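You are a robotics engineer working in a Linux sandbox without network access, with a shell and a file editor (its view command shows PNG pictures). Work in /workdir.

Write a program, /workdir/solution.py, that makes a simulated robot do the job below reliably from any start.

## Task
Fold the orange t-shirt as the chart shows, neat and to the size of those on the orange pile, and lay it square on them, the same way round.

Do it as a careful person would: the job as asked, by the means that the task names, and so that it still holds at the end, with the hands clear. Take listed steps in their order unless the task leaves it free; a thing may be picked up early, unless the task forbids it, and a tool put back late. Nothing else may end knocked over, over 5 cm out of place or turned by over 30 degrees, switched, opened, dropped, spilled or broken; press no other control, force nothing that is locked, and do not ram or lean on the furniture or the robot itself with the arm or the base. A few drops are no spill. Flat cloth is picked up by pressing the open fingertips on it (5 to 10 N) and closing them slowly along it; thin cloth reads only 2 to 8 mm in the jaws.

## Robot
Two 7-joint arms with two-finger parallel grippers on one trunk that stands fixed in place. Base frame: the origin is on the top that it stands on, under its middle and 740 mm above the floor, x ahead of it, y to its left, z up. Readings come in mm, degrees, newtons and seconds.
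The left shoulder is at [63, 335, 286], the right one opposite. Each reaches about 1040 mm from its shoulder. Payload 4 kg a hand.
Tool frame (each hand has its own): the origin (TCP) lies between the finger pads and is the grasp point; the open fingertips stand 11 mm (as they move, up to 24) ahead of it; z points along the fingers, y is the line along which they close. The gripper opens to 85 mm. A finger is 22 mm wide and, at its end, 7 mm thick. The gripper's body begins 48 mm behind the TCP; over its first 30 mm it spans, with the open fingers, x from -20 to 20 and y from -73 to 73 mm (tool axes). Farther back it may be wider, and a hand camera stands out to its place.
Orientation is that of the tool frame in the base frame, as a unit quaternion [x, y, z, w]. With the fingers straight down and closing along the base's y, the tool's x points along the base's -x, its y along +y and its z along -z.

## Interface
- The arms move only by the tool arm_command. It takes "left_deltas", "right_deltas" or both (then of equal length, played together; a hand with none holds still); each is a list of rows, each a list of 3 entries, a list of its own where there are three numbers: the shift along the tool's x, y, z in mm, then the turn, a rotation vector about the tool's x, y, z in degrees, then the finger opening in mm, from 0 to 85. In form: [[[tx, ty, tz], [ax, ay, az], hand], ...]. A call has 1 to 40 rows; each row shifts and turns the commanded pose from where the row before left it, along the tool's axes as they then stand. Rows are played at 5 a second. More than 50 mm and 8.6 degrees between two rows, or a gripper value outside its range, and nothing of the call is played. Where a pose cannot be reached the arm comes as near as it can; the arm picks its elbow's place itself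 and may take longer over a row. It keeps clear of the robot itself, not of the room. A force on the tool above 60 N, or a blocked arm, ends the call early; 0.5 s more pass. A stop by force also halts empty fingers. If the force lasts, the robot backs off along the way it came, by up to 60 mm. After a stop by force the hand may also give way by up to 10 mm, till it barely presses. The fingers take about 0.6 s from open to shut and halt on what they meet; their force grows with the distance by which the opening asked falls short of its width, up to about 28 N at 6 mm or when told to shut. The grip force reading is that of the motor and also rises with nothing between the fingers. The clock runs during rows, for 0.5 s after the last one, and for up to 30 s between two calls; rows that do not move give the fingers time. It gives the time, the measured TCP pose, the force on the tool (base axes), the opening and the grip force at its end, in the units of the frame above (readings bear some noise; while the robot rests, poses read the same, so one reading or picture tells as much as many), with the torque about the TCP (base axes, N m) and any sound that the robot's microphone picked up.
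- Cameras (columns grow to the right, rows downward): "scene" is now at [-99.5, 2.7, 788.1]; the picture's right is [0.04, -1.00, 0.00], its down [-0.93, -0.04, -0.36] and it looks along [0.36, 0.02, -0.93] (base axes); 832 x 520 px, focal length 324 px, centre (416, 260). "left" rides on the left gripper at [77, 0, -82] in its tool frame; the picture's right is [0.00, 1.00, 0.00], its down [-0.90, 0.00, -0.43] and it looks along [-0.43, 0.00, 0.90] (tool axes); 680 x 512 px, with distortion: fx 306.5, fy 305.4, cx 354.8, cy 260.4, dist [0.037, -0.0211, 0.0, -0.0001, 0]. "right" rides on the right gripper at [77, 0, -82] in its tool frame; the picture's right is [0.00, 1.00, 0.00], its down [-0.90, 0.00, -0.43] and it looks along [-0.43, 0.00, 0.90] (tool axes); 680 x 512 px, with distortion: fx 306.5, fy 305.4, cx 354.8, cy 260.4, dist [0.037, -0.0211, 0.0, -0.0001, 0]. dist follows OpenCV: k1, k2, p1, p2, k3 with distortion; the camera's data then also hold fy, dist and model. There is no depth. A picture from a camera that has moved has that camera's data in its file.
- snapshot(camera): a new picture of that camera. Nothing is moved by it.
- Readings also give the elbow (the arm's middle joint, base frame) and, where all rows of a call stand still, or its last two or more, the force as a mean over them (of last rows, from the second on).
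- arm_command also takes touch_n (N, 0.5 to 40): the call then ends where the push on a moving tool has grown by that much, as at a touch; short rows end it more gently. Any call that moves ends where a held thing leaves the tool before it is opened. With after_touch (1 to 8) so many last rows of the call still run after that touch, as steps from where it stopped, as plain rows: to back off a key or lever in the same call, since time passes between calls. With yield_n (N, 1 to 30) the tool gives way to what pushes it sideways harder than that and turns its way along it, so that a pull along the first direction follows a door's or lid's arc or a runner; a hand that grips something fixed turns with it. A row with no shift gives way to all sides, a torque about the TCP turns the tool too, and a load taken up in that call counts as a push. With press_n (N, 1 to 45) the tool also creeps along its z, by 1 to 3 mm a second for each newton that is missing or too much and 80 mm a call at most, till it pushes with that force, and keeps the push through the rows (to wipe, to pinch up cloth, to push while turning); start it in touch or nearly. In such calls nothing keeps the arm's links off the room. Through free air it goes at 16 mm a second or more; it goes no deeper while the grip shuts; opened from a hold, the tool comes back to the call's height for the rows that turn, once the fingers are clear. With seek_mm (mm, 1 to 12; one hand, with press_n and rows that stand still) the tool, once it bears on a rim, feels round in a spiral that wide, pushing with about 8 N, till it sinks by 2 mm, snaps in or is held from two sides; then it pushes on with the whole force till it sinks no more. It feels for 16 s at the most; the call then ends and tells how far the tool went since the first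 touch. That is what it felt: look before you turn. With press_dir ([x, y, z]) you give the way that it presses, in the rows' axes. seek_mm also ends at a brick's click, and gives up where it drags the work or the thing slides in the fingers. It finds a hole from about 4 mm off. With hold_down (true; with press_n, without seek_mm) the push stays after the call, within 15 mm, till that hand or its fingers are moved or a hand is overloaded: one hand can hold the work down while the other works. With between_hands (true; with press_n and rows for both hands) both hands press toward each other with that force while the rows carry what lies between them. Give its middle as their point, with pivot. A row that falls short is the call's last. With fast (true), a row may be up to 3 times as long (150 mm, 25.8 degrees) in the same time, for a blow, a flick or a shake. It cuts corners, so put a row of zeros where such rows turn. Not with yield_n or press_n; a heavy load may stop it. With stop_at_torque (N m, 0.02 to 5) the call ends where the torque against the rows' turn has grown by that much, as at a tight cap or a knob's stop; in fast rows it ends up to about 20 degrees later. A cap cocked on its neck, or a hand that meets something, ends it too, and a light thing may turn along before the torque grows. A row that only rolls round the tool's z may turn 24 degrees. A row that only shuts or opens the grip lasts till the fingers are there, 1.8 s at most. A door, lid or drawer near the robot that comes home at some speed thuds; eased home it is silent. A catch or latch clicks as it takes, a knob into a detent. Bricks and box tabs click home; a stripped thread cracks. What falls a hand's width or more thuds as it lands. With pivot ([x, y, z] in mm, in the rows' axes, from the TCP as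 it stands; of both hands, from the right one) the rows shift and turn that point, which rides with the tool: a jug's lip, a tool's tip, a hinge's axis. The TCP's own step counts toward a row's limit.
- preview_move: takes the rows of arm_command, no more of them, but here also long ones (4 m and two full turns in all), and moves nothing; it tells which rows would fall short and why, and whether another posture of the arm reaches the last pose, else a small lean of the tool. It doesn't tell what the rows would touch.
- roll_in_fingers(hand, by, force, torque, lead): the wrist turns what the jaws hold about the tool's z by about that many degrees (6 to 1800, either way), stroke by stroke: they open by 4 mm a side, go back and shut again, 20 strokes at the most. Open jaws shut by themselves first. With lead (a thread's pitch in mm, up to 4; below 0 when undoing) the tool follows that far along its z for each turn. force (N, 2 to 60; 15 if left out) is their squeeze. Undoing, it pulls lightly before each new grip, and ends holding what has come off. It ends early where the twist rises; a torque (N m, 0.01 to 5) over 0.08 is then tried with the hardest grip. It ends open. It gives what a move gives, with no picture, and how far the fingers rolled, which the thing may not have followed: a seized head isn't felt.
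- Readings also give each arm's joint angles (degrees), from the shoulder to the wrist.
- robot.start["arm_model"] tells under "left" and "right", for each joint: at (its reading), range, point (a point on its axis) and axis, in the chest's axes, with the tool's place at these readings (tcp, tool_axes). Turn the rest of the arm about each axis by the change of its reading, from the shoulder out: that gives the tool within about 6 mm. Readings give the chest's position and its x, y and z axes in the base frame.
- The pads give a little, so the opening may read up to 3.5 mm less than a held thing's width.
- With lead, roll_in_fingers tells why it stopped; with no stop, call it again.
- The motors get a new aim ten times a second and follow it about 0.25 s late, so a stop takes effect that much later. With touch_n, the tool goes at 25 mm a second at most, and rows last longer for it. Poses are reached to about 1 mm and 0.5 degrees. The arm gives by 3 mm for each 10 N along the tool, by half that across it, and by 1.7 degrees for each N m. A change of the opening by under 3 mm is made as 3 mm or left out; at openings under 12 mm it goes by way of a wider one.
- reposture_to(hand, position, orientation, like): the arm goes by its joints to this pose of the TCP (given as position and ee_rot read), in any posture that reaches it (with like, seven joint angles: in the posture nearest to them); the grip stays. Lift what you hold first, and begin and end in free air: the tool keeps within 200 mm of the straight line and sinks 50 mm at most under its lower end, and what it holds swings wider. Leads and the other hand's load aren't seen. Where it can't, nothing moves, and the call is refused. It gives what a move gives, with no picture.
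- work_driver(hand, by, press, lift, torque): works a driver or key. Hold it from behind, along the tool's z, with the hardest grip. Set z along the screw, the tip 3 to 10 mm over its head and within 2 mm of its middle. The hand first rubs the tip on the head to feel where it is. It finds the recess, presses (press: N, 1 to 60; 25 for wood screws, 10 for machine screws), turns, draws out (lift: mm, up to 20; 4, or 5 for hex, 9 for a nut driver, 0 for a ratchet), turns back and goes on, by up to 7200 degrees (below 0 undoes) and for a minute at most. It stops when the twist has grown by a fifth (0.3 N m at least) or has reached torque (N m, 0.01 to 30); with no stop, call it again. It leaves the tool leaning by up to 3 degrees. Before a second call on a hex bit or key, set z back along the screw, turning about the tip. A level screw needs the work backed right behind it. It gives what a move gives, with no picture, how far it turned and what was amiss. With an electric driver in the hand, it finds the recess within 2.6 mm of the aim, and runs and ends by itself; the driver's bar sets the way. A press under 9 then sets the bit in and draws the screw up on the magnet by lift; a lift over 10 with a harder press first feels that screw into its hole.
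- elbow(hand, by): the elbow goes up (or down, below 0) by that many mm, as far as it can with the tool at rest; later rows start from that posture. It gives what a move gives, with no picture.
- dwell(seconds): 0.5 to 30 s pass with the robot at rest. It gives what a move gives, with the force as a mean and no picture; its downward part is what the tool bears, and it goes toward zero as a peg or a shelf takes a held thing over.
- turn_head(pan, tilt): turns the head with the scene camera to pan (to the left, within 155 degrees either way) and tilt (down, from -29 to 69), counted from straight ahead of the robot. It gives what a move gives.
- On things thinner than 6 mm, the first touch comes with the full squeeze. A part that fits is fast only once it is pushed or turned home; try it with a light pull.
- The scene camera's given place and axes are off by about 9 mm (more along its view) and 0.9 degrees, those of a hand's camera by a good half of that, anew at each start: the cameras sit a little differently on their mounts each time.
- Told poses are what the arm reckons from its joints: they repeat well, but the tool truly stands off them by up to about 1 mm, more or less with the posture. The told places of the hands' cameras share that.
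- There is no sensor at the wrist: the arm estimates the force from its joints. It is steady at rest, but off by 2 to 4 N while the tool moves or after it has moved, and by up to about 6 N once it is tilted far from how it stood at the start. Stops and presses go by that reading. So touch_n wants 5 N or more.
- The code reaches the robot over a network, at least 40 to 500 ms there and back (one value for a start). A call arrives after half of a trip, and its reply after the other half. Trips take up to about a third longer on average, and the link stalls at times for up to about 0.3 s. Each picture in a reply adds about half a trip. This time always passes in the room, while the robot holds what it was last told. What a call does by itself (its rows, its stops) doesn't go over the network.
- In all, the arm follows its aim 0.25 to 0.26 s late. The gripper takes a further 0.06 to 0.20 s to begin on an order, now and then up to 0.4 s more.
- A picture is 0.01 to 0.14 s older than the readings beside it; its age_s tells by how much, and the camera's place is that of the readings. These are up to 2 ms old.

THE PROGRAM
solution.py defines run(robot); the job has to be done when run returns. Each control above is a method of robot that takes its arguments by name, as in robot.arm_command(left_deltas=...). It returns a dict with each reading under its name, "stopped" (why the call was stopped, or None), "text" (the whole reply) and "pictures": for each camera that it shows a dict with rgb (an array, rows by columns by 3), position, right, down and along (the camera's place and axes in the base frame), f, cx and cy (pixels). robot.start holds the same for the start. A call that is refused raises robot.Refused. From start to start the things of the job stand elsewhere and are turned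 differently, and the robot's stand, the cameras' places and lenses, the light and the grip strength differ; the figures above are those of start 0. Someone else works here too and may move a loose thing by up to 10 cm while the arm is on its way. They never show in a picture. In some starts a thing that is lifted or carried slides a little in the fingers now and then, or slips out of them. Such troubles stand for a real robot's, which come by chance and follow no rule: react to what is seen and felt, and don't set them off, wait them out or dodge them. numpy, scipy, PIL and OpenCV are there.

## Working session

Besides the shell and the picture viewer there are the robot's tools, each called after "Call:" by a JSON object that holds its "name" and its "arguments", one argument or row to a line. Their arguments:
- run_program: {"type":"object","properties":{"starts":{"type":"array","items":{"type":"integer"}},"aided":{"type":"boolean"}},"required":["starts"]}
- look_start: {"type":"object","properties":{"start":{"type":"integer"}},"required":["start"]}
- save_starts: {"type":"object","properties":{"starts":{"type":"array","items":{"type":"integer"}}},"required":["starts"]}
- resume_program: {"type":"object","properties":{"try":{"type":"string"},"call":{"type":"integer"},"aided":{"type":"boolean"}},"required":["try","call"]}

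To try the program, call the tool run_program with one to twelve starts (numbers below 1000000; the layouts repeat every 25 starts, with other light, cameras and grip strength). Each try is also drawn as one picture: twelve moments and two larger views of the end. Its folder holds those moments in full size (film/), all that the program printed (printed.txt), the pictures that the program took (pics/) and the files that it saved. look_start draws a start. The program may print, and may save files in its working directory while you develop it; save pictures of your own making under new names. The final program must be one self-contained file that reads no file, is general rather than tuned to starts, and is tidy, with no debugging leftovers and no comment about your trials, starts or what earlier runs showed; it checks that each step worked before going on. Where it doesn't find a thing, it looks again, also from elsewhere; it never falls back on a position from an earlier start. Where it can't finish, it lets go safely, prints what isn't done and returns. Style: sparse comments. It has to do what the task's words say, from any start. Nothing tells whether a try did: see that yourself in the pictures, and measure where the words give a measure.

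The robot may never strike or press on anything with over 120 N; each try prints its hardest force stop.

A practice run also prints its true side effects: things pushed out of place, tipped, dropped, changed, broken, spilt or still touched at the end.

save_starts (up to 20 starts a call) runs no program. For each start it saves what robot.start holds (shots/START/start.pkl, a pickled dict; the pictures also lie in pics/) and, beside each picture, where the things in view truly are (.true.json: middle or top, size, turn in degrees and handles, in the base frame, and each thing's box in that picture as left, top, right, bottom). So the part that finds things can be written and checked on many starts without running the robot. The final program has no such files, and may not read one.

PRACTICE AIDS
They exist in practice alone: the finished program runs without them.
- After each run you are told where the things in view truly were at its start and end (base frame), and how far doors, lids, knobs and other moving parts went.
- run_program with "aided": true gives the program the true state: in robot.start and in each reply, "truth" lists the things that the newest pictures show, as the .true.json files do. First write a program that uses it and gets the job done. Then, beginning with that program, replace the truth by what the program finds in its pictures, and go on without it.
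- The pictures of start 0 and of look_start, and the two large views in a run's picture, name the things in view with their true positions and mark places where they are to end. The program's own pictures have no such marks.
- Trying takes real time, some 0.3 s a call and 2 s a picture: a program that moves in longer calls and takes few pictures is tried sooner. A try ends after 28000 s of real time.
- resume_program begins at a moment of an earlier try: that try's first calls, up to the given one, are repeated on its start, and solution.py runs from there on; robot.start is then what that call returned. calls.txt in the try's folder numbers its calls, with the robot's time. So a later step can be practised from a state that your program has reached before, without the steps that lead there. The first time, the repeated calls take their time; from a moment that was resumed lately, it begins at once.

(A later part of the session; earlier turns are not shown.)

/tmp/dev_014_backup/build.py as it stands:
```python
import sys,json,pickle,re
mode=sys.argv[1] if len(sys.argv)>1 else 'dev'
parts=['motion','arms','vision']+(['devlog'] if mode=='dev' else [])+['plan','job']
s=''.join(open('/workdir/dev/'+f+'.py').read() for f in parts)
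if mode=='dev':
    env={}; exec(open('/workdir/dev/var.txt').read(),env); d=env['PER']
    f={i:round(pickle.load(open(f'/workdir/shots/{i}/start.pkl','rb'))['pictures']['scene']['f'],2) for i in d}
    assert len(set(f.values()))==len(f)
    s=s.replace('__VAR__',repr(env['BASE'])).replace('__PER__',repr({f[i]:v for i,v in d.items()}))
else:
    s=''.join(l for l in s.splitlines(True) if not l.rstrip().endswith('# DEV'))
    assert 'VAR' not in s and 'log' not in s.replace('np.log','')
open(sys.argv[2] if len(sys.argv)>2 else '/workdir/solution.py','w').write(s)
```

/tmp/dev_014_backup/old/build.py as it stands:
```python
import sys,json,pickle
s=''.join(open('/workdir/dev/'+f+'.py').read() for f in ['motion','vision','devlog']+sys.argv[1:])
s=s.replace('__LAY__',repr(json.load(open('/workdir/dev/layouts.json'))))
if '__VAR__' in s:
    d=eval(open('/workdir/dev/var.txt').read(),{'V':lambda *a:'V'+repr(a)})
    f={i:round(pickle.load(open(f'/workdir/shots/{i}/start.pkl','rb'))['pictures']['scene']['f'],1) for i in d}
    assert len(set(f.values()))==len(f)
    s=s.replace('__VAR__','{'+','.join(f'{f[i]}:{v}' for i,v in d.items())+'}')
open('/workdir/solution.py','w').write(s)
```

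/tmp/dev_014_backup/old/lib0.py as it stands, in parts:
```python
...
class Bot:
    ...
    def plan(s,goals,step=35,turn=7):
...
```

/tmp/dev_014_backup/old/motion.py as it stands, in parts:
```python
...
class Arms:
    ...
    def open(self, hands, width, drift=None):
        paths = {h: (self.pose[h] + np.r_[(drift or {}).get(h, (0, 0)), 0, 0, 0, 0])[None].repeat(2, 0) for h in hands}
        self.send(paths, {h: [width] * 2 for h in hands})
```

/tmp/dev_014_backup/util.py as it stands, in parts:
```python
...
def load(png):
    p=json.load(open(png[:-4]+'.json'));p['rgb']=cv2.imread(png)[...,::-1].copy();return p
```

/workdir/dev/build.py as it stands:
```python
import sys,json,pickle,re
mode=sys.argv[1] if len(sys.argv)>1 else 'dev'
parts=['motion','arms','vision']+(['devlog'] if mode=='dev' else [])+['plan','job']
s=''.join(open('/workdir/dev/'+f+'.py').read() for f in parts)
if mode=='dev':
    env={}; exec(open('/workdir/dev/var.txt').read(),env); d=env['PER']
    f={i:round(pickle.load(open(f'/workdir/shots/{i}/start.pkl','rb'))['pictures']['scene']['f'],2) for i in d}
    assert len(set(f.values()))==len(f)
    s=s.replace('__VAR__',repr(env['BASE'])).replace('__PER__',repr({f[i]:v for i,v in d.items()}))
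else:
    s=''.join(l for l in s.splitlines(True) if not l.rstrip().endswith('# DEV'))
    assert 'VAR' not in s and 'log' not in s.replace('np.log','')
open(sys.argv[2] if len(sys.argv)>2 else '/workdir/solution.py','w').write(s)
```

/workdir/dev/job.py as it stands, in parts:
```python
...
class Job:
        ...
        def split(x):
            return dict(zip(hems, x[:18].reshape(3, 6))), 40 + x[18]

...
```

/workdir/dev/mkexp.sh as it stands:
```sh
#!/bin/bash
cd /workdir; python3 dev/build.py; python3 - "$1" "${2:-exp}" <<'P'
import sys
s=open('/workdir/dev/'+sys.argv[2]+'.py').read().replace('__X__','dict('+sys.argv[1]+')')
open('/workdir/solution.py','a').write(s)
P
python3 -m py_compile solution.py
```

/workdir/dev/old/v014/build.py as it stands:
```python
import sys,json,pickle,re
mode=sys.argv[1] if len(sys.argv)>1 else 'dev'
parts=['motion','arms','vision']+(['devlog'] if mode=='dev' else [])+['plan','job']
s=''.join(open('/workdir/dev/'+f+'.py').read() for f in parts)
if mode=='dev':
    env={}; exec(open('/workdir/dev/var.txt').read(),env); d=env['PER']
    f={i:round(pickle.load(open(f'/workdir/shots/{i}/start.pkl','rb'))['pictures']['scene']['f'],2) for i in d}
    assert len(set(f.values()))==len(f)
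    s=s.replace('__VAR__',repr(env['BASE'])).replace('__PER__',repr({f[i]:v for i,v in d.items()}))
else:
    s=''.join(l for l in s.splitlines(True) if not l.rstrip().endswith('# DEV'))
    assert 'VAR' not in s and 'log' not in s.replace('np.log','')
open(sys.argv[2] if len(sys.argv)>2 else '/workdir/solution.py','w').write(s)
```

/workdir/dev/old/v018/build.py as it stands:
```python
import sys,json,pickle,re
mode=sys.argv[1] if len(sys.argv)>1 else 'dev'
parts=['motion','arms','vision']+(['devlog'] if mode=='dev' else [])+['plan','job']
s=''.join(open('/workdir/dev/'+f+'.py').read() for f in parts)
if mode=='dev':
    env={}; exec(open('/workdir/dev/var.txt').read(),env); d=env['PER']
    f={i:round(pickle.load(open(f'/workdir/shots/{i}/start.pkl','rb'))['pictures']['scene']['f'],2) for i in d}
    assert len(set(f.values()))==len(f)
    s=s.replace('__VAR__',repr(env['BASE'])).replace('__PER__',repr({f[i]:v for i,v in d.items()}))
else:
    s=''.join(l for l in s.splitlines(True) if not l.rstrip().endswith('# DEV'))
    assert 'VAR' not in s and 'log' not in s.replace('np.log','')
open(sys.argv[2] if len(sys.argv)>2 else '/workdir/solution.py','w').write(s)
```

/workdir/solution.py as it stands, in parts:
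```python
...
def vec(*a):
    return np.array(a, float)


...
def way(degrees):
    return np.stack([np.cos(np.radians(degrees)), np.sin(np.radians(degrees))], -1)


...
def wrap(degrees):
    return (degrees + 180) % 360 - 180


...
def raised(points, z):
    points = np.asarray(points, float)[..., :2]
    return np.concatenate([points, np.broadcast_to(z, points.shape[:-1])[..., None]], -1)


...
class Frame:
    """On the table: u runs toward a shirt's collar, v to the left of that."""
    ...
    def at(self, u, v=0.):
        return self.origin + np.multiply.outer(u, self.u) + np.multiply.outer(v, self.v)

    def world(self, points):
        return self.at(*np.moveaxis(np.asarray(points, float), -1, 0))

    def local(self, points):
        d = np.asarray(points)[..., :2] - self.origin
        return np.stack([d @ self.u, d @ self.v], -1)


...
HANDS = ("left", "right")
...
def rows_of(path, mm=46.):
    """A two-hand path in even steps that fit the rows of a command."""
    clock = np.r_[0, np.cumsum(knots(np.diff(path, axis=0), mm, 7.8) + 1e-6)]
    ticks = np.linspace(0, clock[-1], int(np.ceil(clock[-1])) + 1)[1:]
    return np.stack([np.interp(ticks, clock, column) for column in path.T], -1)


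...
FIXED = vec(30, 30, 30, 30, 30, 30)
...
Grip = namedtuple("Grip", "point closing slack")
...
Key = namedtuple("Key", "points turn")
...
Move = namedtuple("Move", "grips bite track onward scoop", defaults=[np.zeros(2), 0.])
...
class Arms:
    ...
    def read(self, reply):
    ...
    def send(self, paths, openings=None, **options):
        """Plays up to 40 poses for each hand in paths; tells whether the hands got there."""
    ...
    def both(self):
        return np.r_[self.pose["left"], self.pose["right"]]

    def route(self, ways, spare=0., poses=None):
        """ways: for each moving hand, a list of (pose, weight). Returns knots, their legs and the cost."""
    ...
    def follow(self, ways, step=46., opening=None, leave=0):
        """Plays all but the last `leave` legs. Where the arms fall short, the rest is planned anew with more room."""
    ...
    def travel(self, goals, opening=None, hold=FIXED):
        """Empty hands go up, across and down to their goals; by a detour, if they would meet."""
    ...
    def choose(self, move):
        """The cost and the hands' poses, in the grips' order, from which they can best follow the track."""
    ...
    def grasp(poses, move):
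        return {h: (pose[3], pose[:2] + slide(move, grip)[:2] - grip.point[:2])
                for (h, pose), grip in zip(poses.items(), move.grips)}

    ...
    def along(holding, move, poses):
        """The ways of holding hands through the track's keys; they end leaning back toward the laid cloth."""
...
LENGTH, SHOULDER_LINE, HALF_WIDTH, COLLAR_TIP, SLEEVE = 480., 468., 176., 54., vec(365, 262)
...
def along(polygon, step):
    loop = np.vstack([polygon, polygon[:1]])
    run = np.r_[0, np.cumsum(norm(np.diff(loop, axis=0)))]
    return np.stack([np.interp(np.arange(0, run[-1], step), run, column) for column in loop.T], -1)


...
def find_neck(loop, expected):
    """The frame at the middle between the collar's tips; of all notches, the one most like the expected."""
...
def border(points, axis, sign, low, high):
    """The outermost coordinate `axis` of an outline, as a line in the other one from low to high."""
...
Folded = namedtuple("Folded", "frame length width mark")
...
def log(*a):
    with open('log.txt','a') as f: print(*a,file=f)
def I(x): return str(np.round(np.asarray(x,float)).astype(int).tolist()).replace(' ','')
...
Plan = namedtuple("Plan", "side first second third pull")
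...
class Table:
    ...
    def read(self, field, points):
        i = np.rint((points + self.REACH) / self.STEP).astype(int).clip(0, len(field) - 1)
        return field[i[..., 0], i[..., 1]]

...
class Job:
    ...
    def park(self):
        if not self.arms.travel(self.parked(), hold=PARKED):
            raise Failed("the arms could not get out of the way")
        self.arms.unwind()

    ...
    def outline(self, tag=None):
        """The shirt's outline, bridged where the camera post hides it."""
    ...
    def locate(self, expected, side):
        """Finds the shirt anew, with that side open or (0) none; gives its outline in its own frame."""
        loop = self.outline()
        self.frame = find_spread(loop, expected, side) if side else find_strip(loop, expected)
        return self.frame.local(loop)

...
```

```bash
cd /workdir; mkdir -p dev/old/v019; cp dev/*.py dev/var.txt solution.py dev/old/v019/; awk '$2>244 && $2<256' runs/019_start9/calls.txt | tr '\n' ';'; cat dev/mont.py
cat > dev/e2.py <<'E'

import re as _re
def restore(robot, run):
    job = Job(robot)
    text = open(f'/workdir/runs/{run}/log.txt').read()
    m = _re.search(r'survey hand (\w+) (\[.*?\]) (\[.*?\]) scene (\[.*?\]) top (\S+) pile (\S+) (\S+) (\S+) (\S+) edge (\S+) (\S+)', text)
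    job.hand = m[1]; job.errors[m[1]] = np.array(eval(m[2])); job.errors[[h for h in HANDS if h != m[1]][0]] = np.array(eval(m[3])); job.errors['scene'] = np.array(eval(m[4])); job.top = float(m[5])
    f = Frame(eval(m[6]), float(m[7])); job.pile = Folded(f, *eval(m[8]), f.world(eval(m[9])))
    job.edge = Frame(float(m[10]) * way(float(m[11])), float(m[11]))
    m = _re.search(r'\nplan (\S+) (\S+) (\S+) (\S+) (\S+)', text)
    fr = [Frame(vec(*x[:2]) - 240 * way(x[2]), x[2]) for x in map(eval, m.groups()[1:4])]
    job.plan = Plan(int(m[1]), *fr, float(m[5]))
    return job

def report(job, tag, expected):
    job.outline(tag)
    points = job.locate(expected, 0)
    neck = job.frame.local(find_neck(job.frame.world(points), Frame(job.frame.at(LENGTH), job.frame.degrees)).origin)
    log('REPORT', tag, I(job.frame.at(240)), I(job.frame.degrees), 'off', I(expected.local(job.frame.at(vec(0, LENGTH)))), 'neck', I(neck), [I(border(points, 1, s, u - 30, u + 30)(u)) for s in (-1, 1) for u in (40, 160, 280, 410)])
    return points

def pressing(job, points, side, goal, X):
    arms, frame = job.arms, job.frame
    points = vec(*[(u, border(points, 1, side, u - 30, u + 30)(u) - side * X['inset']) for u in X['us']])
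    closing = frame.degrees - 90 * side
    grips = [Grip(raised(p, 12.), closing, 60.) for p in frame.world(points)]
    turn = wrap(goal.degrees - frame.degrees)
    move = Move(grips, X['open'], [Key(raised(goal.world(points), 12.), turn)])
    cost, poses = arms.choose(move)
    log('press', I(cost), {h: I(p) for h, p in poses.items()})
    arms.travel({h: p + vec(0, 0, 50, 0, 0, 0) for h, p in poses.items()}, {h: move.bite for h in poses})
    arms.follow({h: [(p, FIXED)] for h, p in poses.items()}, 25.)
    ways = arms.along(arms.grasp(poses, move), move, poses)
    for h in ways: ways[h][0][0][4:] = poses[h][4:]
    rows = rows_of(arms.route(ways)[0], X['step'])
    rows = np.vstack([np.tile(arms.both(), (5, 1)), rows]); rows[:, 2::6] = arms.both()[2::6]
    arms.send({h: rows[:, 6 * i:6 * i + 6] for i, h in enumerate(HANDS)}, press_n=X['press'])
    job.park()

def run(robot):
    X = __X__
    log('VAR', X)
    job = restore(robot, X['run']); side = -job.plan.side
    points = report(job, 'a', job.plan.second)
    back = job.frame
    pressing(job, points, side, job.plan.third, X)
    points = report(job, 'b', job.plan.third)
    if X.get('back'):
        pressing(job, points, -side, back, X)
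        points = report(job, 'c', back)
E
bash dev/mkexp.sh "run='019_start9',inset=22,us=(50,385),open=20.,step=10.,press=6.,back=1" e2
```

```text
98 245.4 s arm_command;99 248.0 s elbow;100 250.1 s arm_command;101 251.7 s reposture_to;102 255.1 s reposture_to;103 255.3 s snapshot;104 255.7 s snapshot;import sys,glob,cv2,numpy as np
# mont.py cols scale files...
cols=int(sys.argv[1]); sc=float(sys.argv[2]); fs=sys.argv[3:]
ims=[cv2.imread(f) for f in fs]
Hh=max(i.shape[0] for i in ims); W=max(i.shape[1] for i in ims)
out=np.zeros((Hh*((len(ims)+cols-1)//cols),W*cols,3),np.uint8)
for k,(i,f) in enumerate(zip(ims,fs)):
    p=f.split('/'); lab=(p[1] if len(p)>2 else '')+' '+p[-1][:-4]
    cv2.putText(i,lab,(5,int(16/sc)),0,.5/sc,(0,255,255),max(1,int(1/sc)))
    out[k//cols*Hh:k//cols*Hh+i.shape[0],k%cols*W:k%cols*W+i.shape[1]]=i
cv2.imwrite('/workdir/pics/t.png',cv2.resize(out,None,fx=sc,fy=sc,interpolation=cv2.INTER_AREA))
```

View /workdir/pics/t.png

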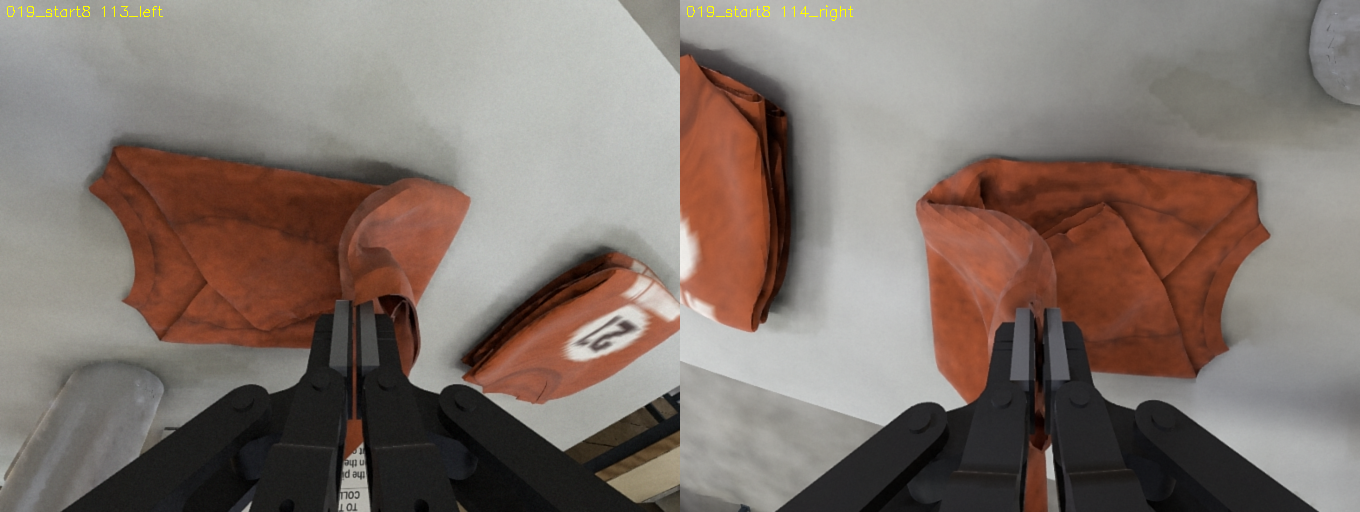

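Call:
{"name": "resume_program", "arguments": {
  "try": "019_start9",
  "call": 102,
  "aided": true
}}

```text
start 9: the program crashed; ended at 256 s after 1 calls; force stops 0; side effects: race tee is still touched; picture: runs/020_start9/film.png
truly, at the start (base frame, mm): orange t-shirt middle [82.0, -166.0, 23.0], its own corners (two of the hem, then the upper outer ends) [[221.0, 3.0, 2.0], [243.0, -324.0, 2.0], [-7.0, -224.0, 1.0], [-25.0, -142.0, 1.0]], the middle of its top edge [25.0, -201.0, 35.0], 38% lying open; folded orange t-shirt middle [149.0, -533.0, 31.0], turned 78.0 degrees; folded orange t-shirt middle [151.0, -532.0, 10.0], turned 76.0 degrees
truly, at the end (base frame, mm): orange t-shirt middle [140.0, 46.0, 7.0], its own corners (two of the hem, then the upper outer ends) [[246.0, -185.0, 16.0], [161.0, -202.0, 19.0], [75.0, 131.0, 16.0], [125.0, 163.0, 23.0]], the middle of its top edge [83.0, 256.0, 2.0], 55% lying open; folded orange t-shirt middle [149.0, -533.0, 31.0], turned 78.0 degrees; folded orange t-shirt middle [151.0, -532.0, 10.0], turned 76.0 degrees
Traceback (most recent call last):
  File "solution.py", line 1445, in run
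    points = report(job, 'a', job.plan.second)
  File "solution.py", line 1417, in report
    job.outline(tag)
    ~~~~~~~~~~~^^^^^
  File "solution.py", line 1231, in outline
    loop = min(loops, key=lambda o: norm(o.mean(0) - self.frame.at(240)))
  File "solution.py", line 1231, in <lambda>
    loop = min(loops, key=lambda o: norm(o.mean(0) - self.frame.at(240)))
                                                     ^^^^^^^^^^
AttributeError: 'Job' object has no attribute 'frame'
```

```bash
cd /workdir; d=$(ls -dt runs/* | head -1); echo $d; cut -c1-200 $d/log.txt
```

```text
runs/020_start9
VAR {'run': '019_start9', 'inset': 22, 'us': (50, 385), 'open': 20.0, 'step': 10.0, 'press': 6.0, 'back': 1}
## a t=0 [[246, -185, 16], [161, -202, 19], [75, 131, 16], [125, 163, 23]] [83, 256, 2] top 34.0 c [[174, 276, 8], [-20, 209, 3], [109, -221, 3], [311, -168, 6]]
```

```bash
cd /workdir; sed -i "s/^    job.outline(tag)$/    job.frame = expected; job.outline(tag)/" dev/e2.py; bash dev/mkexp.sh "run='019_start9',inset=22,us=(50,385),open=20.,step=10.,press=6.,back=1" e2
```

```text
(no output)
```

Call:
{"name": "resume_program", "arguments": {
  "try": "019_start9",
  "call": 102,
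  "aided": true
}}

```text
start 9: the program ran to its end; ended at 305 s after 26 calls; force stops 0; side effects: none; picture: runs/021_start9/film.png
truly, at the start (base frame, mm): orange t-shirt middle [82.0, -166.0, 23.0], its own corners (two of the hem, then the upper outer ends) [[221.0, 3.0, 2.0], [243.0, -324.0, 2.0], [-7.0, -224.0, 1.0], [-25.0, -142.0, 1.0]], the middle of its top edge [25.0, -201.0, 35.0], 38% lying open; folded orange t-shirt middle [149.0, -533.0, 31.0], turned 78.0 degrees; folded orange t-shirt middle [151.0, -532.0, 10.0], turned 76.0 degrees
truly, at the end (base frame, mm): orange t-shirt middle [144.0, 50.0, 7.0], its own corners (two of the hem, then the upper outer ends) [[252.0, -182.0, 16.0], [165.0, -202.0, 19.0], [81.0, 135.0, 16.0], [132.0, 168.0, 23.0]], the middle of its top edge [89.0, 261.0, 2.0], 56% lying open; folded orange t-shirt middle [149.0, -533.0, 31.0], turned 78.0 degrees; folded orange t-shirt middle [151.0, -532.0, 10.0], turned 76.0 degrees
```

```bash
cd /workdir; d=$(ls -dt runs/* | head -1); echo $d; cut -c1-200 $d/log.txt; r=${d#runs/}; python3 dev/grid.py ${r%%_*} 9 a,b,c 1.0 1 "(40,440,60,500)"
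```

```text
runs/021_start9
VAR {'run': '019_start9', 'inset': 22, 'us': (50, 385), 'open': 20.0, 'step': 10.0, 'press': 6.0, 'back': 1}
## a t=0 [[246, -185, 16], [161, -202, 19], [75, 131, 16], [125, 163, 23]] [83, 256, 2] top 34.0 c [[174, 276, 8], [-20, 209, 3], [109, -221, 3], [311, -168, 6]]
REPORT a [144,33] 108 off [[-4,-26],[471,40]] neck [484,-10] ['-99', '-103', '-103', '-102', '110', '102', '100', '106']
press 19 {'right': '[276,-124,12,108,0,0]', 'left': '[172,205,15,108,-5,15]'}
t=258.2 r=24  | l [269,333,263,153,-3,8] e0/0 F[0,1,1] w20.0 | r [325,-290,264,130,0,0] e1/0 F[2,0,-1] w20.3
t=260.4 r=32  | l [172,206,65,108,-5,15] e1/0 F[1,0,0] w20.0 | r [275,-123,63,108,0,0] e2/0 F[0,1,0] w20.3
   elbow left [92,64] 1.4 [35,23,-26,139,21,38,-8]
t=263.1 r=42  | l [171,206,15,108,-5,15] e1/0 F[0,2,-1] w20.0 | r [277,-124,12,108,0,0] e1/0 F[1,0,-1] w20.3
t=267.8 r=74  | l [312,212,6,91,-5,15] e9/0 F[-2,0,8] w21.2 | r [316,-137,5,91,0,0] e6/0 F[-1,2,7] w20.9
   !! [20,39,-22,125,37,39,17] [35,33,-2,130,5,16,-131] [312,212,6,91,-5,15,316,-137,5,91,0,0] []
t=270.5 r=81  | l [344,337,256,144,-2,8] e3/0 F[0,0,0] w20.0 | r [346,-295,261,121,0,0] e2/0 F[0,0,0] w20.3
t=272.9 r=84  | l [379,478,330,205,0,0] e1/0 F[1,1,-1] w20.0 | r [380,-479,330,155,0,0] e0/0 F[1,-1,0] w20.3
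## b t=0 [[270, -187, 16], [182, -180, 19], [195, 165, 16], [253, 182, 23]] [238, 283, 2] top 33.0 c [[331, 276, 9], [126, 267, 2], [127, -187, 5], [336, -189, 4]]
REPORT b [231,51] 91 off [[-1,5],[479,4]] neck [483,-9] ['-103', '-106', '-104', '-103', '107', '105', '103', '106']
press 159 {'right': '[149,-151,14,271,0,-12]', 'left': '[145,205,16,91,0,20]'}
t=277.8 r=90  | l [257,333,266,145,0,11] e1/0 F[1,1,1] w20.0 | r [257,-306,265,216,0,-6] e1/0 F[1,0,1] w20.3
t=280.2 r=92  | l [144,204,66,91,-1,20] e2/1 F[0,0,1] w20.0 | r [150,-150,65,270,0,-12] e2/1 F[2,0,2] w20.3
   elbow left [118,62] 1.7 [50,24,-24,139,22,41,-5]
   elbow right [104,32] 1.9 [60,21,-13,137,14,35,6]
t=285.1 r=97  | l [146,206,16,91,-1,20] e1/0 F[0,1,-1] w20.0 | r [150,-151,14,271,0,-12] e1/0 F[1,0,1] w20.3
t=289.9 r=125  | l [17,160,5,119,1,12] e12/1 F[3,2,7] w21.5 | r [125,-186,9,288,-1,-16] e6/0 F[1,2,4] w20.3
   !! [93,32,-10,144,14,16,-55] [64,33,-12,143,26,22,8] [17,160,5,119,1,12,125,-186,9,288,-1,-16] []
t=292.4 r=135  | l [117,245,193,142,-1,10] e3/0 F[-1,0,1] w20.0 | r [193,-266,194,252,-1,-12] e1/0 F[2,2,1] w20.3
t=294.6 r=137  | l [258,371,294,176,-1,5] e1/0 F[-1,1,0] w20.0 | r [295,-380,293,200,0,-6] e1/0 F[0,-1,-1] w20.3
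   elbow left [118,89] 1.4 [37,-18,28,118,14,80,-9]
t=298.7 r=141  | l [380,479,330,205,0,0] e1/0 F[0,1,0] w20.0 | r [380,-478,330,155,0,0] e1/0 F[1,0,0] w20.3
## c t=0 [[252, -182, 16], [165, -202, 19], [81, 135, 16], [132, 168, 23]] [89, 261, 2] top 33.0 c [[180, 280, 9], [-15, 214, 4], [113, -222, 3], [316, -165, 4]]
REPORT c [148,36] 107 off [[2,-2],[482,-8]] neck [485,-9] ['-102', '-105', '-103', '-103', '110', '104', '103', '106']
```

View /workdir/pics/t.png

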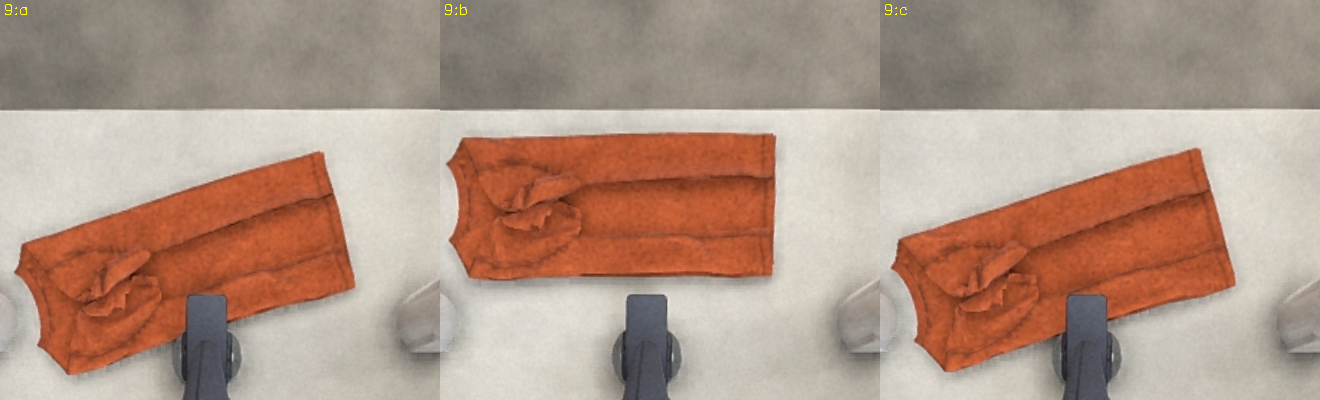

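View /workdir/pics/chart.png

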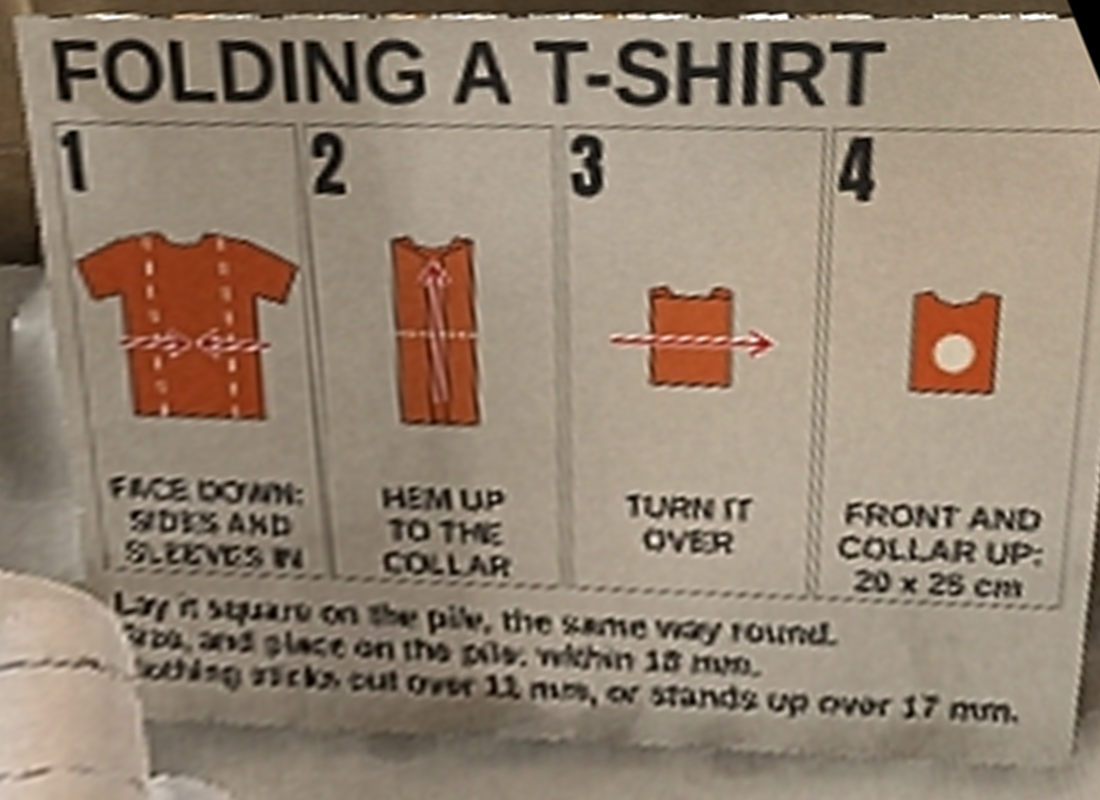

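```bash
cd /workdir; cat dev/dry.py dev/mock.py dev/dry2.sh; python3 -c "
import json
L=json.load(open('dev/layouts.json'))
for k,v in (L.items() if isinstance(L,dict) else enumerate(L)): print(k,v)" | cut -c1-260; grep -h -E '^take|^plan ' runs/019_start{9,6,8}/log.txt | cut -c1-130
```

```text
import sys,os,time,json,traceback
sys.path.insert(0,'/workdir/dev'); from mock import Mock
os.makedirs('/tmp/dry',exist_ok=True); os.chdir('/tmp/dry')
exec(open('/workdir/solution.py').read())
LAY=json.load(open('/workdir/dev/layouts.json'))
class Sim(Mock):
    def __init__(s,i):
        Mock.__init__(s,i); s.l=LAY[str(i%25)]; s.pile=Frame(s.l['pile'],s.l['pyaw']+90)
        hem=find_hem(View(s.start['pictures']['scene'])); c=np.array(s.l['hem'])
        s.shirt=Frame(c.mean(0),angle(c[1]-c[0])).world(Frame(hem.corners.mean(0),angle(hem.corners[1]-hem.corners[0])).local(hem.outline))
        sc=View(s.start['pictures']['scene']); s.icons=[o for o in sc.outlines(150.,150.) if area(o)<4000 and norm(sc.ground(sc.pixels(raised(o.mean(0),150.)),30.)-s.pile.origin)>220]
    def snapshot(s,camera):
        p=dict(s.start['pictures'][camera])
        if camera=='scene':
            t=np.radians(69); p.update(position=[-100,0,788],right=[0,-1,0],down=[-np.sin(t),0,-np.cos(t)],along=[np.cos(t),0,-np.sin(t)])
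        else:
            r=Rotation.from_quat(s.s[camera+'_ee_rot']); p.update(position=s.s[camera+'_position']+r.apply([77,0,-82]),right=r.apply([0,1,0]),down=r.apply(unit([-.9,0,-.43])),along=r.apply(unit([-.43,0,.9])))
        v=View(p); H,W=v.rgb.shape[:2]; g=v.ground(lattice(np.arange(W),np.arange(H)).transpose(1,0,2),0.)
        im=np.where((g@way(s.l['a'])<s.l['edge'])[...,None],200,110).astype(np.uint8).repeat(3,-1)
        def draw(o,z,c):
            q=v.pixels(raised(along(o,4.),z)); q=q[q[:,0]>-999]
            if len(q)>2: cv2.fillPoly(im,[np.int32(q*16)],c,cv2.LINE_AA,4)
        O=(200,80,35); draw(s.shirt,3,O); draw(s.pile.world([(115,103),(115,-103),(-115,-103),(-115,103)]),33,O); draw(s.pile.at(-43)+50*way(np.arange(0,360,10)),41,(230,230,230))
        for o in s.icons: draw(o,150,O)
        p['rgb']=im; return dict(s.s,pictures={camera:p})
Arms.drift=lambda s,h:0
FLAT=np.r_[OUTLINE[:6],[(464,0)],OUTLINE[6:]]
def hook(name,after):
    f=getattr(Job,name)
    def g(self,*a,**k): r=f(self,*a,**k); after(self,self.robot,*a); return r
    setattr(Job,name,g)
def put(s,frame,loc): s.loc=along(loc,4.); s.fr=frame; s.shirt=frame.world(s.loc)
def after_play(j,s,*a):
    f=sys._getframe(2); n=f.f_code.co_name; side=f.f_locals.get('side')
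    if n=='spread': put(s,j.plan.first,FLAT)
    if n=='fold_side': put(s,s.fr,np.c_[s.loc[:,0],side*np.minimum(side*s.loc[:,1],104)])
    if n=='drag': put(s,f.f_locals['goal'],s.loc)
hook('play',after_play)
_ly=lying
def lying(views,grid,z): return _ly(views,grid,z)&(grid.shape[0]>50)
hook('fold_hem',lambda j,s,*a:put(s,s.fr,np.c_[np.maximum(s.loc[:,0],240)-j.plan.pull,s.loc[:,1]]))
_fs=find_shoulders
def find_shoulders(views,expected,v):
    try: _fs(views,expected,v)
    except Failed: pass
    return expected
for i in sys.argv[1:]:
    open('log.txt','w').close(); t=time.time(); m=Sim(int(i))
    try: run(m)
    except Exception: traceback.print_exc()
    print('=====',i,'%.1f s'%(time.time()-t),'sim %.0f'%m.s['time'])
    L=open('log.txt').read().split('\n')
    print('\n'.join(l[:200] for l in L if len(sys.argv)==2 or 'strain' in l or 'FAIL' in l or 'RETRY' in l)+('' if len(sys.argv)==2 else '\n'+[l for l in L if 'BEST' in l][-1]))
import numpy as np, pickle, copy
from scipy.spatial.transform import Rotation as R
class Mock:
    class Refused(Exception): pass
    def __init__(s,i):
        import json
        s.start=pickle.load(open(f'/workdir/shots/{i}/start.pkl','rb')); s.start['truth']=json.load(open(f'/workdir/shots/{i}/pics/000_scene.true.json'))['things']
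        s.s=dict(s.start); s.s['text']=''; s.hd={}
    def arm_command(s,left_deltas=None,right_deltas=None,**k):
        s.s=dict(s.s); n=0
        if left_deltas and right_deltas: assert len(left_deltas)==len(right_deltas)
        for h,rows in (('left',left_deltas),('right',right_deltas)):
            if not rows: continue
            n=len(rows); assert 1<=n<=40
            p=np.array(s.s[h+'_position']); r=R.from_quat(s.s[h+'_ee_rot'])
            for t,a,w in rows:
                assert np.linalg.norm(t)<=50 and np.linalg.norm(a)<=8.6 and 0<=w<=85
                p=p+r.apply(t); r=r*R.from_rotvec(a,degrees=True)
            s.s[h+'_position']=p.tolist(); s.s[h+'_ee_rot']=r.as_quat().tolist(); s.s[h+'_gripper_width']=max(w,5.5)
            sg=1 if h=='right' else -1; sh=np.array([60,-330*sg]); z=r.apply([0,0,1]); wr=(p-310*z)[:2]-sh; hd=np.degrees(np.arctan2(wr[1],wr[0]))
            old=s.hd.get(h); s.hd[h]=hd; q=list(s.s[h+'_joint angles'])
            if old is None: o=np.array(s.start[h+'_position'])[:2]-sh; old=np.degrees(np.arctan2(o[1],o[0]))
            x=r.apply([-1,0,0]); l=np.cross([0,0,-1],z); n_=np.linalg.norm(l)
            if n_>1e-6: x=R.from_rotvec(-l/n_*np.arccos(-z[2])).apply(x)
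            guess=sg*q[6]-sum(a[2] for t,a,w in rows)-((hd-old+180)%360-180); roll=np.degrees(np.arctan2(x[1],x[0]))-hd-180
            q[6]=sg*(guess+(roll-guess+180)%360-180); s.s[h+'_joint angles']=q
        s.s['time']+=n*.2+.6
        return s.s
    def snapshot(s,camera): return s.s
    def turn_head(s,**k): return s.s
    def reposture_to(s,**k): return s.s
    def dwell(s,**k): return s.s
    def elbow(s,**k): return s.s
#!/bin/bash
cd /workdir; A=(); B=(); k=0; for s in "$@"; do if ((k++%2)); then B+=($s); else A+=($s); fi; done
sed 's#/tmp/dry#/tmp/dry2#g' dev/dry.py > /tmp/dry2.py
OMP_NUM_THREADS=1 OPENBLAS_NUM_THREADS=1 python3 dev/dry.py "${A[@]}" > /tmp/a.txt 2>&1 &
OMP_NUM_THREADS=1 OPENBLAS_NUM_THREADS=1 python3 /tmp/dry2.py "${B[@]}" > /tmp/b.txt 2>&1; wait; cat /tmp/a.txt /tmp/b.txt | grep -v -E 'strain ([7-9]|1[01]) ' | cut -c1-150
0 {'a': 0, 'edge': 364.0, 'pile': [114.0, -535.0], 'pyaw': 108.0, 'hem': [[191.0, 34.0], [239.0, -290.0]]}
1 {'a': 45, 'edge': 362.0, 'pile': [573.0, -408.0], 'pyaw': 156.0, 'hem': [[253.0, 26.0], [509.0, -178.0]]}
2 {'a': 0, 'edge': 436.0, 'pile': [225.0, -543.0], 'pyaw': 103.0, 'hem': [[353.0, -46.0], [296.0, -369.0]]}
3 {'a': 45, 'edge': 320.0, 'pile': [473.0, -360.0], 'pyaw': 125.0, 'hem': [[156.0, 58.0], [407.0, -152.0]]}
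4 {'a': 0, 'edge': 434.0, 'pile': [148.0, -612.0], 'pyaw': 115.0, 'hem': [[317.0, -39.0], [286.0, -365.0]]}
5 {'a': 180, 'edge': 86.0, 'pile': [152.0, 526.0], 'pyaw': -77.0, 'hem': [[174.0, -39.0], [39.0, 260.0]]}
6 {'a': 45, 'edge': 336.0, 'pile': [439.0, -375.0], 'pyaw': 134.0, 'hem': [[208.0, 95.0], [401.0, -171.0]]}
7 {'a': 0, 'edge': 426.0, 'pile': [210.0, -549.0], 'pyaw': 69.0, 'hem': [[260.0, -23.0], [272.0, -350.0]]}
8 {'a': 45, 'edge': 324.0, 'pile': [589.0, -475.0], 'pyaw': 134.0, 'hem': [[307.0, -57.0], [559.0, -266.0]]}
9 {'a': 0, 'edge': 374.0, 'pile': [149.0, -533.0], 'pyaw': 78.0, 'hem': [[221.0, 3.0], [243.0, -324.0]]}
10 {'a': 0, 'edge': 434.0, 'pile': [165.0, -574.0], 'pyaw': 67.0, 'hem': [[340.0, -89.0], [257.0, -406.0]]}
11 {'a': 0, 'edge': 384.0, 'pile': [119.0, -541.0], 'pyaw': 118.0, 'hem': [[229.0, -12.0], [262.0, -339.0]]}
12 {'a': 0, 'edge': 442.0, 'pile': [187.0, -602.0], 'pyaw': 74.0, 'hem': [[332.0, -71.0], [209.0, -375.0]]}
13 {'a': 0, 'edge': 424.0, 'pile': [215.0, -557.0], 'pyaw': 109.0, 'hem': [[293.0, 21.0], [332.0, -305.0]]}
14 {'a': 0, 'edge': 386.0, 'pile': [198.0, -560.0], 'pyaw': 97.0, 'hem': [[277.0, 6.0], [263.0, -321.0]]}
15 {'a': 0, 'edge': 418.0, 'pile': [187.0, -582.0], 'pyaw': 113.0, 'hem': [[335.0, -54.0], [247.0, -370.0]]}
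16 {'a': 45, 'edge': 325.0, 'pile': [498.0, -345.0], 'pyaw': 137.0, 'hem': [[233.0, 99.0], [356.0, -205.0]]}
17 {'a': 45, 'edge': 298.0, 'pile': [623.0, -531.0], 'pyaw': 141.0, 'hem': [[245.0, -35.0], [530.0, -197.0]]}
18 {'a': 0, 'edge': 440.0, 'pile': [223.0, -596.0], 'pyaw': 70.0, 'hem': [[313.0, -73.0], [211.0, -385.0]]}
19 {'a': 0, 'edge': 398.0, 'pile': [149.0, -562.0], 'pyaw': 81.0, 'hem': [[234.0, -16.0], [203.0, -343.0]]}
20 {'a': 0, 'edge': 370.0, 'pile': [124.0, -547.0], 'pyaw': 94.0, 'hem': [[209.0, 0.0], [213.0, -328.0]]}
21 {'a': 0, 'edge': 444.0, 'pile': [241.0, -556.0], 'pyaw': 100.0, 'hem': [[345.0, -24.0], [314.0, -351.0]]}
22 {'a': 0, 'edge': 420.0, 'pile': [212.0, -612.0], 'pyaw': 108.0, 'hem': [[354.0, -80.0], [280.0, -399.0]]}
23 {'a': 45, 'edge': 348.0, 'pile': [484.0, -312.0], 'pyaw': 141.0, 'hem': [[204.0, 109.0], [357.0, -181.0]]}
24 {'a': 45, 'edge': 340.0, 'pile': [661.0, -464.0], 'pyaw': 121.0, 'hem': [[338.0, -71.0], [524.0, -341.0]]}
plan 1 [210,70,100] [150,40,100] [236,52,91] 165.0 5 913 BEST
take 861 {'left': '[216,-24,4,184,0,0]', 'right': '[226,-300,7,184,-16,-1]'}
take 591 {'right': '[80,-196,8,280,4,-24]', 'left': '[-28,132,6,-70,-3,8]'}
take 167 {'right': '[157,-152,9,110,4,-11]', 'left': '[81,195,11,100,-4,24]'}
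take 72 {'right': '[359,-155,4,280,0,0]', 'left': '[359,216,4,100,0,0]'}
take 21 {'right': '[295,-135,7,100,0,0]', 'left': '[193,198,10,100,-3,16]'}
take 2 {'right': '[354,-117,7,99,0,0]', 'left': '[303,214,7,279,0,0]'}
take 33 {'right': '[366,-175,6,182,-4,8]', 'left': '[167,-181,8,182,-12,8]'}
take 644 {'right': '[334,102,16,181,-28,-17]', 'left': '[166,96,15,181,-20,-16]'}
plan -1 [230,70,312] [180,-10,304] [238,33,-47] 75.0 3 1961 BEST
take 785 {'right': '[224,78,6,216,10,7]', 'left': '[377,-155,5,216,-3,-2]'}
take 93 {'right': '[-61,119,6,326,-10,7]', 'left': '[165,-148,6,136,-6,6]'}
take 29 {'right': '[14,151,9,316,-6,6]', 'left': '[282,-66,7,136,0,0]'}
take 436 {'left': '[-14,70,15,-46,30,-32]', 'right': '[211,-181,11,134,17,-17]'}
take 67 {'right': '[148,278,8,129,-15,19]', 'left': '[423,11,5,129,3,-3]'}
take 107 {'left': '[124,220,11,129,-15,19]', 'right': '[337,-52,7,129,0,0]'}
take 144 {'right': '[13,138,6,221,2,-9]', 'left': '[152,264,13,221,-28,-35]'}
take 788 {'right': '[256,-125,12,211,-5,16]', 'left': '[379,-32,16,41,-32,-6]'}
plan 1 [280,-60,140] [290,-180,144] [290,-180,144] 165.0 56 536 BEST
take 120 {'left': '[321,-78,4,231,0,0]', 'right': '[537,-251,4,231,0,0]'}
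take 1 {'right': '[343,-340,4,138,0,0]', 'left': '[27,-172,4,138,0,0]'}
take 2 {'right': '[362,-274,7,138,0,0]', 'left': '[116,-47,7,138,0,0]'}
take 9 {'right': '[543,-161,4,151,0,0]', 'left': '[304,84,4,151,0,0]'}
take 157 {'left': '[530,-258,11,254,-17,-28]', 'right': '[443,-383,6,64,-7,4]'}
```

```bash
cd /workdir; cat > dev/grips.py <<'E'
import sys,re,glob,numpy as np
for f in sorted(glob.glob(f'/workdir/runs/{sys.argv[1]}_start*/log.txt')):
    T=open(f).read().split('\n')
    for i,x in enumerate(T):
        if not x.startswith(sys.argv[2]+' ['): continue
        j=next((k for k in range(i,len(T)) if T[k].startswith('take')),None)
        if j is None: continue
        rows=[re.findall(r'\| (\w) (\[.*?\]) e\S+ F(\[.*?\]) w(\S+)',y) for y in T[j:j+22] if y.startswith('t=')]
        rows=[r for r in rows if len(r)==2 and max(float(a[3]) for a in r)<14][:3]
        if not rows: continue
        out=[]
        for n in range(2):
            p=np.array(eval(rows[0][n][1]),float); y=np.radians(p[3])
            out.append('%s side %3.0f z %2.0f w %s'%(rows[0][n][0],p[4]*np.cos(y)+p[5]*np.sin(y),p[2],[float(r[n][3]) for r in rows]))
        print(f.split('/')[-2],' | '.join(out))
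E
python3 dev/grips.py '01[89]' strip; python3 dev/grips.py '01[89]' pack
```

```text
018_start0 r side  24 z  8 w [6.8, 5.6, 5.6] | l side  20 z  8 w [6.0, 3.6, 3.6]
018_start1 l side  13 z  6 w [6.9, 3.3, 3.3] | r side  -0 z  5 w [2.6, 2.6, 2.6]
018_start13 r side  29 z  8 w [3.2, 4.0, 4.0] | l side   8 z  5 w [4.3, 3.2, 3.2]
018_start16 l side  -1 z  7 w [4.0, 3.6, 3.6] | r side  -5 z  6 w [2.4, 2.0, 2.0]
018_start17 r side  12 z  6 w [3.2, 2.9, 2.9] | l side  21 z  7 w [2.9, 3.2, 3.2]
018_start2 r side   7 z  5 w [6.4, 4.0, 4.0] | l side -12 z  7 w [4.0, 3.2, 3.2]
018_start21 r side  29 z  8 w [7.6, 3.7, 3.7] | l side   8 z  6 w [3.7, 7.1, 7.1]
018_start4 r side  32 z  9 w [4.3, 3.1, 3.1] | l side   4 z  5 w [8.1, 3.7, 3.7]
018_start6 l side  11 z  5 w [3.4, 3.4, 3.4] | r side  16 z  8 w [4.2, 3.4, 3.4]
018_start7 l side  33 z  9 w [3.0, 3.0, 3.0] | r side  -0 z  4 w [3.3, 3.3, 3.3]
018_start8 l side  40 z 10 w [3.6, 3.1, 3.1] | r side  -1 z  4 w [4.8, 4.8, 4.3]
018_start9 r side -12 z  6 w [6.7, 3.5, 3.5] | l side   0 z  5 w [7.2, 3.2, 3.2]
019_start0 r side   4 z  4 w [3.6, 3.6, 3.6] | l side  16 z  6 w [6.8, 3.2, 3.6]
019_start11 r side   7 z  4 w [2.9, 5.3, 5.3] | l side -15 z  7 w [5.3, 2.9, 2.9]
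019_start14 r side   7 z  4 w [3.1, 3.1, 3.1] | l side  20 z  6 w [3.6, 3.1, 3.1]
019_start16 l side  -1 z  6 w [4.4, 4.0, 4.0] | r side  -1 z  5 w [3.2, 3.2, 3.2]
019_start2 l side  13 z  5 w [7.2, 6.4, 6.4] | r side  12 z  6 w [4.4, 4.0, 4.0]
019_start20 r side   8 z  4 w [5.9, 3.9, 3.9] | l side  16 z  5 w [4.3, 5.1, 5.1]
019_start23 r side  -1 z  4 w [7.3, 4.7, 4.7] | l side  45 z 11 w [5.2, 3.9, 3.9]
019_start3 l side   8 z 11 w [1.3] | r side  40 z 47 w [0.0]
019_start4 l side   4 z  3 w [6.5, 5.9, 5.9] | r side  16 z  6 w [7.8, 4.3, 4.3]
019_start6 r side   4 z  4 w [6.1, 6.8, 6.8] | l side  44 z 10 w [7.6, 3.4, 3.4]
019_start8 l side  32 z 10 w [1.2, 1.2, 0.7] | r side  -1 z  4 w [4.3, 2.9, 2.9]
019_start9 r side   4 z  4 w [5.5, 3.5, 3.5] | l side  12 z  5 w [4.1, 3.2, 3.2]
018_start0 l side  16 z 10 w [6.8, 6.4, 6.4] | r side   0 z  8 w [7.2, 6.8, 6.8]
018_start1 r side  12 z  8 w [6.3, 5.6, 5.6] | l side  -4 z  8 w [5.9, 5.9, 5.6]
018_start13 r side  24 z 10 w [7.6, 6.5, 5.9] | l side  17 z 10 w [6.8, 7.2, 7.2]
018_start16 r side  12 z 10 w [4.4, 6.4, 6.0] | l side  -4 z  6 w [6.8, 3.6, 3.6]
018_start17 r side   0 z  7 w [10.1, 6.5, 6.5] | l side  -9 z  8 w [7.6, 7.6, 7.2]
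018_start2 l side  21 z 99 w [0.0, 0.0] | r side  22 z 100 w [2.9, 2.9]
018_start2 l side  21 z 100 w [0.0, 0.0] | r side  22 z 100 w [2.0, 2.0]
018_start2 l side  21 z 100 w [0.0, 0.0] | r side  23 z 99 w [2.3, 2.3]
018_start21 r side  24 z  9 w [6.4, 7.1, 7.1] | l side  16 z  9 w [8.1, 5.5, 5.3]
018_start4 r side  24 z  9 w [7.8, 5.9, 5.9] | l side  16 z  9 w [6.5, 6.5, 6.5]
018_start4 r side  25 z 10 w [8.1, 7.1, 7.1] | l side  16 z  9 w [8.1, 7.1, 6.8]
018_start6 r side   3 z  6 w [8.0, 6.8, 6.5] | l side -24 z 13 w [7.2, 7.6, 7.2]
018_start7 r side  20 z 10 w [7.0, 8.1, 8.1] | l side  24 z  9 w [8.9, 7.0, 6.7]
018_start8 r side  24 z  9 w [7.9, 7.2, 7.2] | l side -12 z  9 w [7.7, 7.7, 7.2]
018_start9 r side  20 z 11 w [3.5, 7.2] | l side  24 z 11 w [7.5, 3.5]
018_start9 r side  21 z 44 w [0.0] | l side  24 z 11 w [8.4]
019_start0 r side  28 z 10 w [6.0, 6.4, 6.4] | l side  20 z 11 w [6.8, 6.0, 6.0]
019_start0 r side  28 z 12 w [7.6, 7.2, 7.2] | l side  20 z 12 w [7.6, 7.6, 7.2]
019_start11 r side  28 z 11 w [6.8, 4.8, 4.8] | l side  20 z 10 w [6.4, 5.9, 5.9]
019_start14 r side  28 z  9 w [2.4, 4.8, 4.8] | l side  24 z 10 w [4.8, 2.4, 2.4]
019_start14 r side  28 z 11 w [8.8, 6.5, 6.5] | l side  20 z 10 w [7.2, 7.2, 7.2]
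019_start16 r side  17 z  9 w [8.0, 6.0, 5.2] | l side   4 z  6 w [6.0, 6.8, 6.8]
019_start2 r side  27 z 12 w [8.5, 6.4, 6.4] | l side  20 z 10 w [6.8, 7.5, 7.2]
019_start20 r side  24 z 10 w [6.6, 4.7, 4.7] | l side  16 z  9 w [5.1, 4.3, 4.3]
019_start20 r side  28 z 12 w [6.6, 6.2, 6.2] | l side  19 z 10 w [6.6, 6.2, 6.2]
019_start23 r side -17 z 10 w [6.5, 6.5, 6.5] | l side -28 z 11 w [6.8, 5.2, 5.2]
019_start4 r side  28 z 13 w [6.8, 7.8, 7.8] | l side  24 z 11 w [8.4, 4.3, 4.3]
019_start4 r side  28 z 11 w [8.1, 8.7, 8.4] | l side  20 z  9 w [9.6, 7.1, 7.1]
019_start6 r side  -4 z  8 w [8.7, 6.1, 6.1] | l side -28 z 11 w [7.2, 8.4, 8.4]
019_start9 r side  27 z 11 w [6.7, 4.9, 4.9] | l side  20 z 11 w [4.9, 4.9, 4.3]
```

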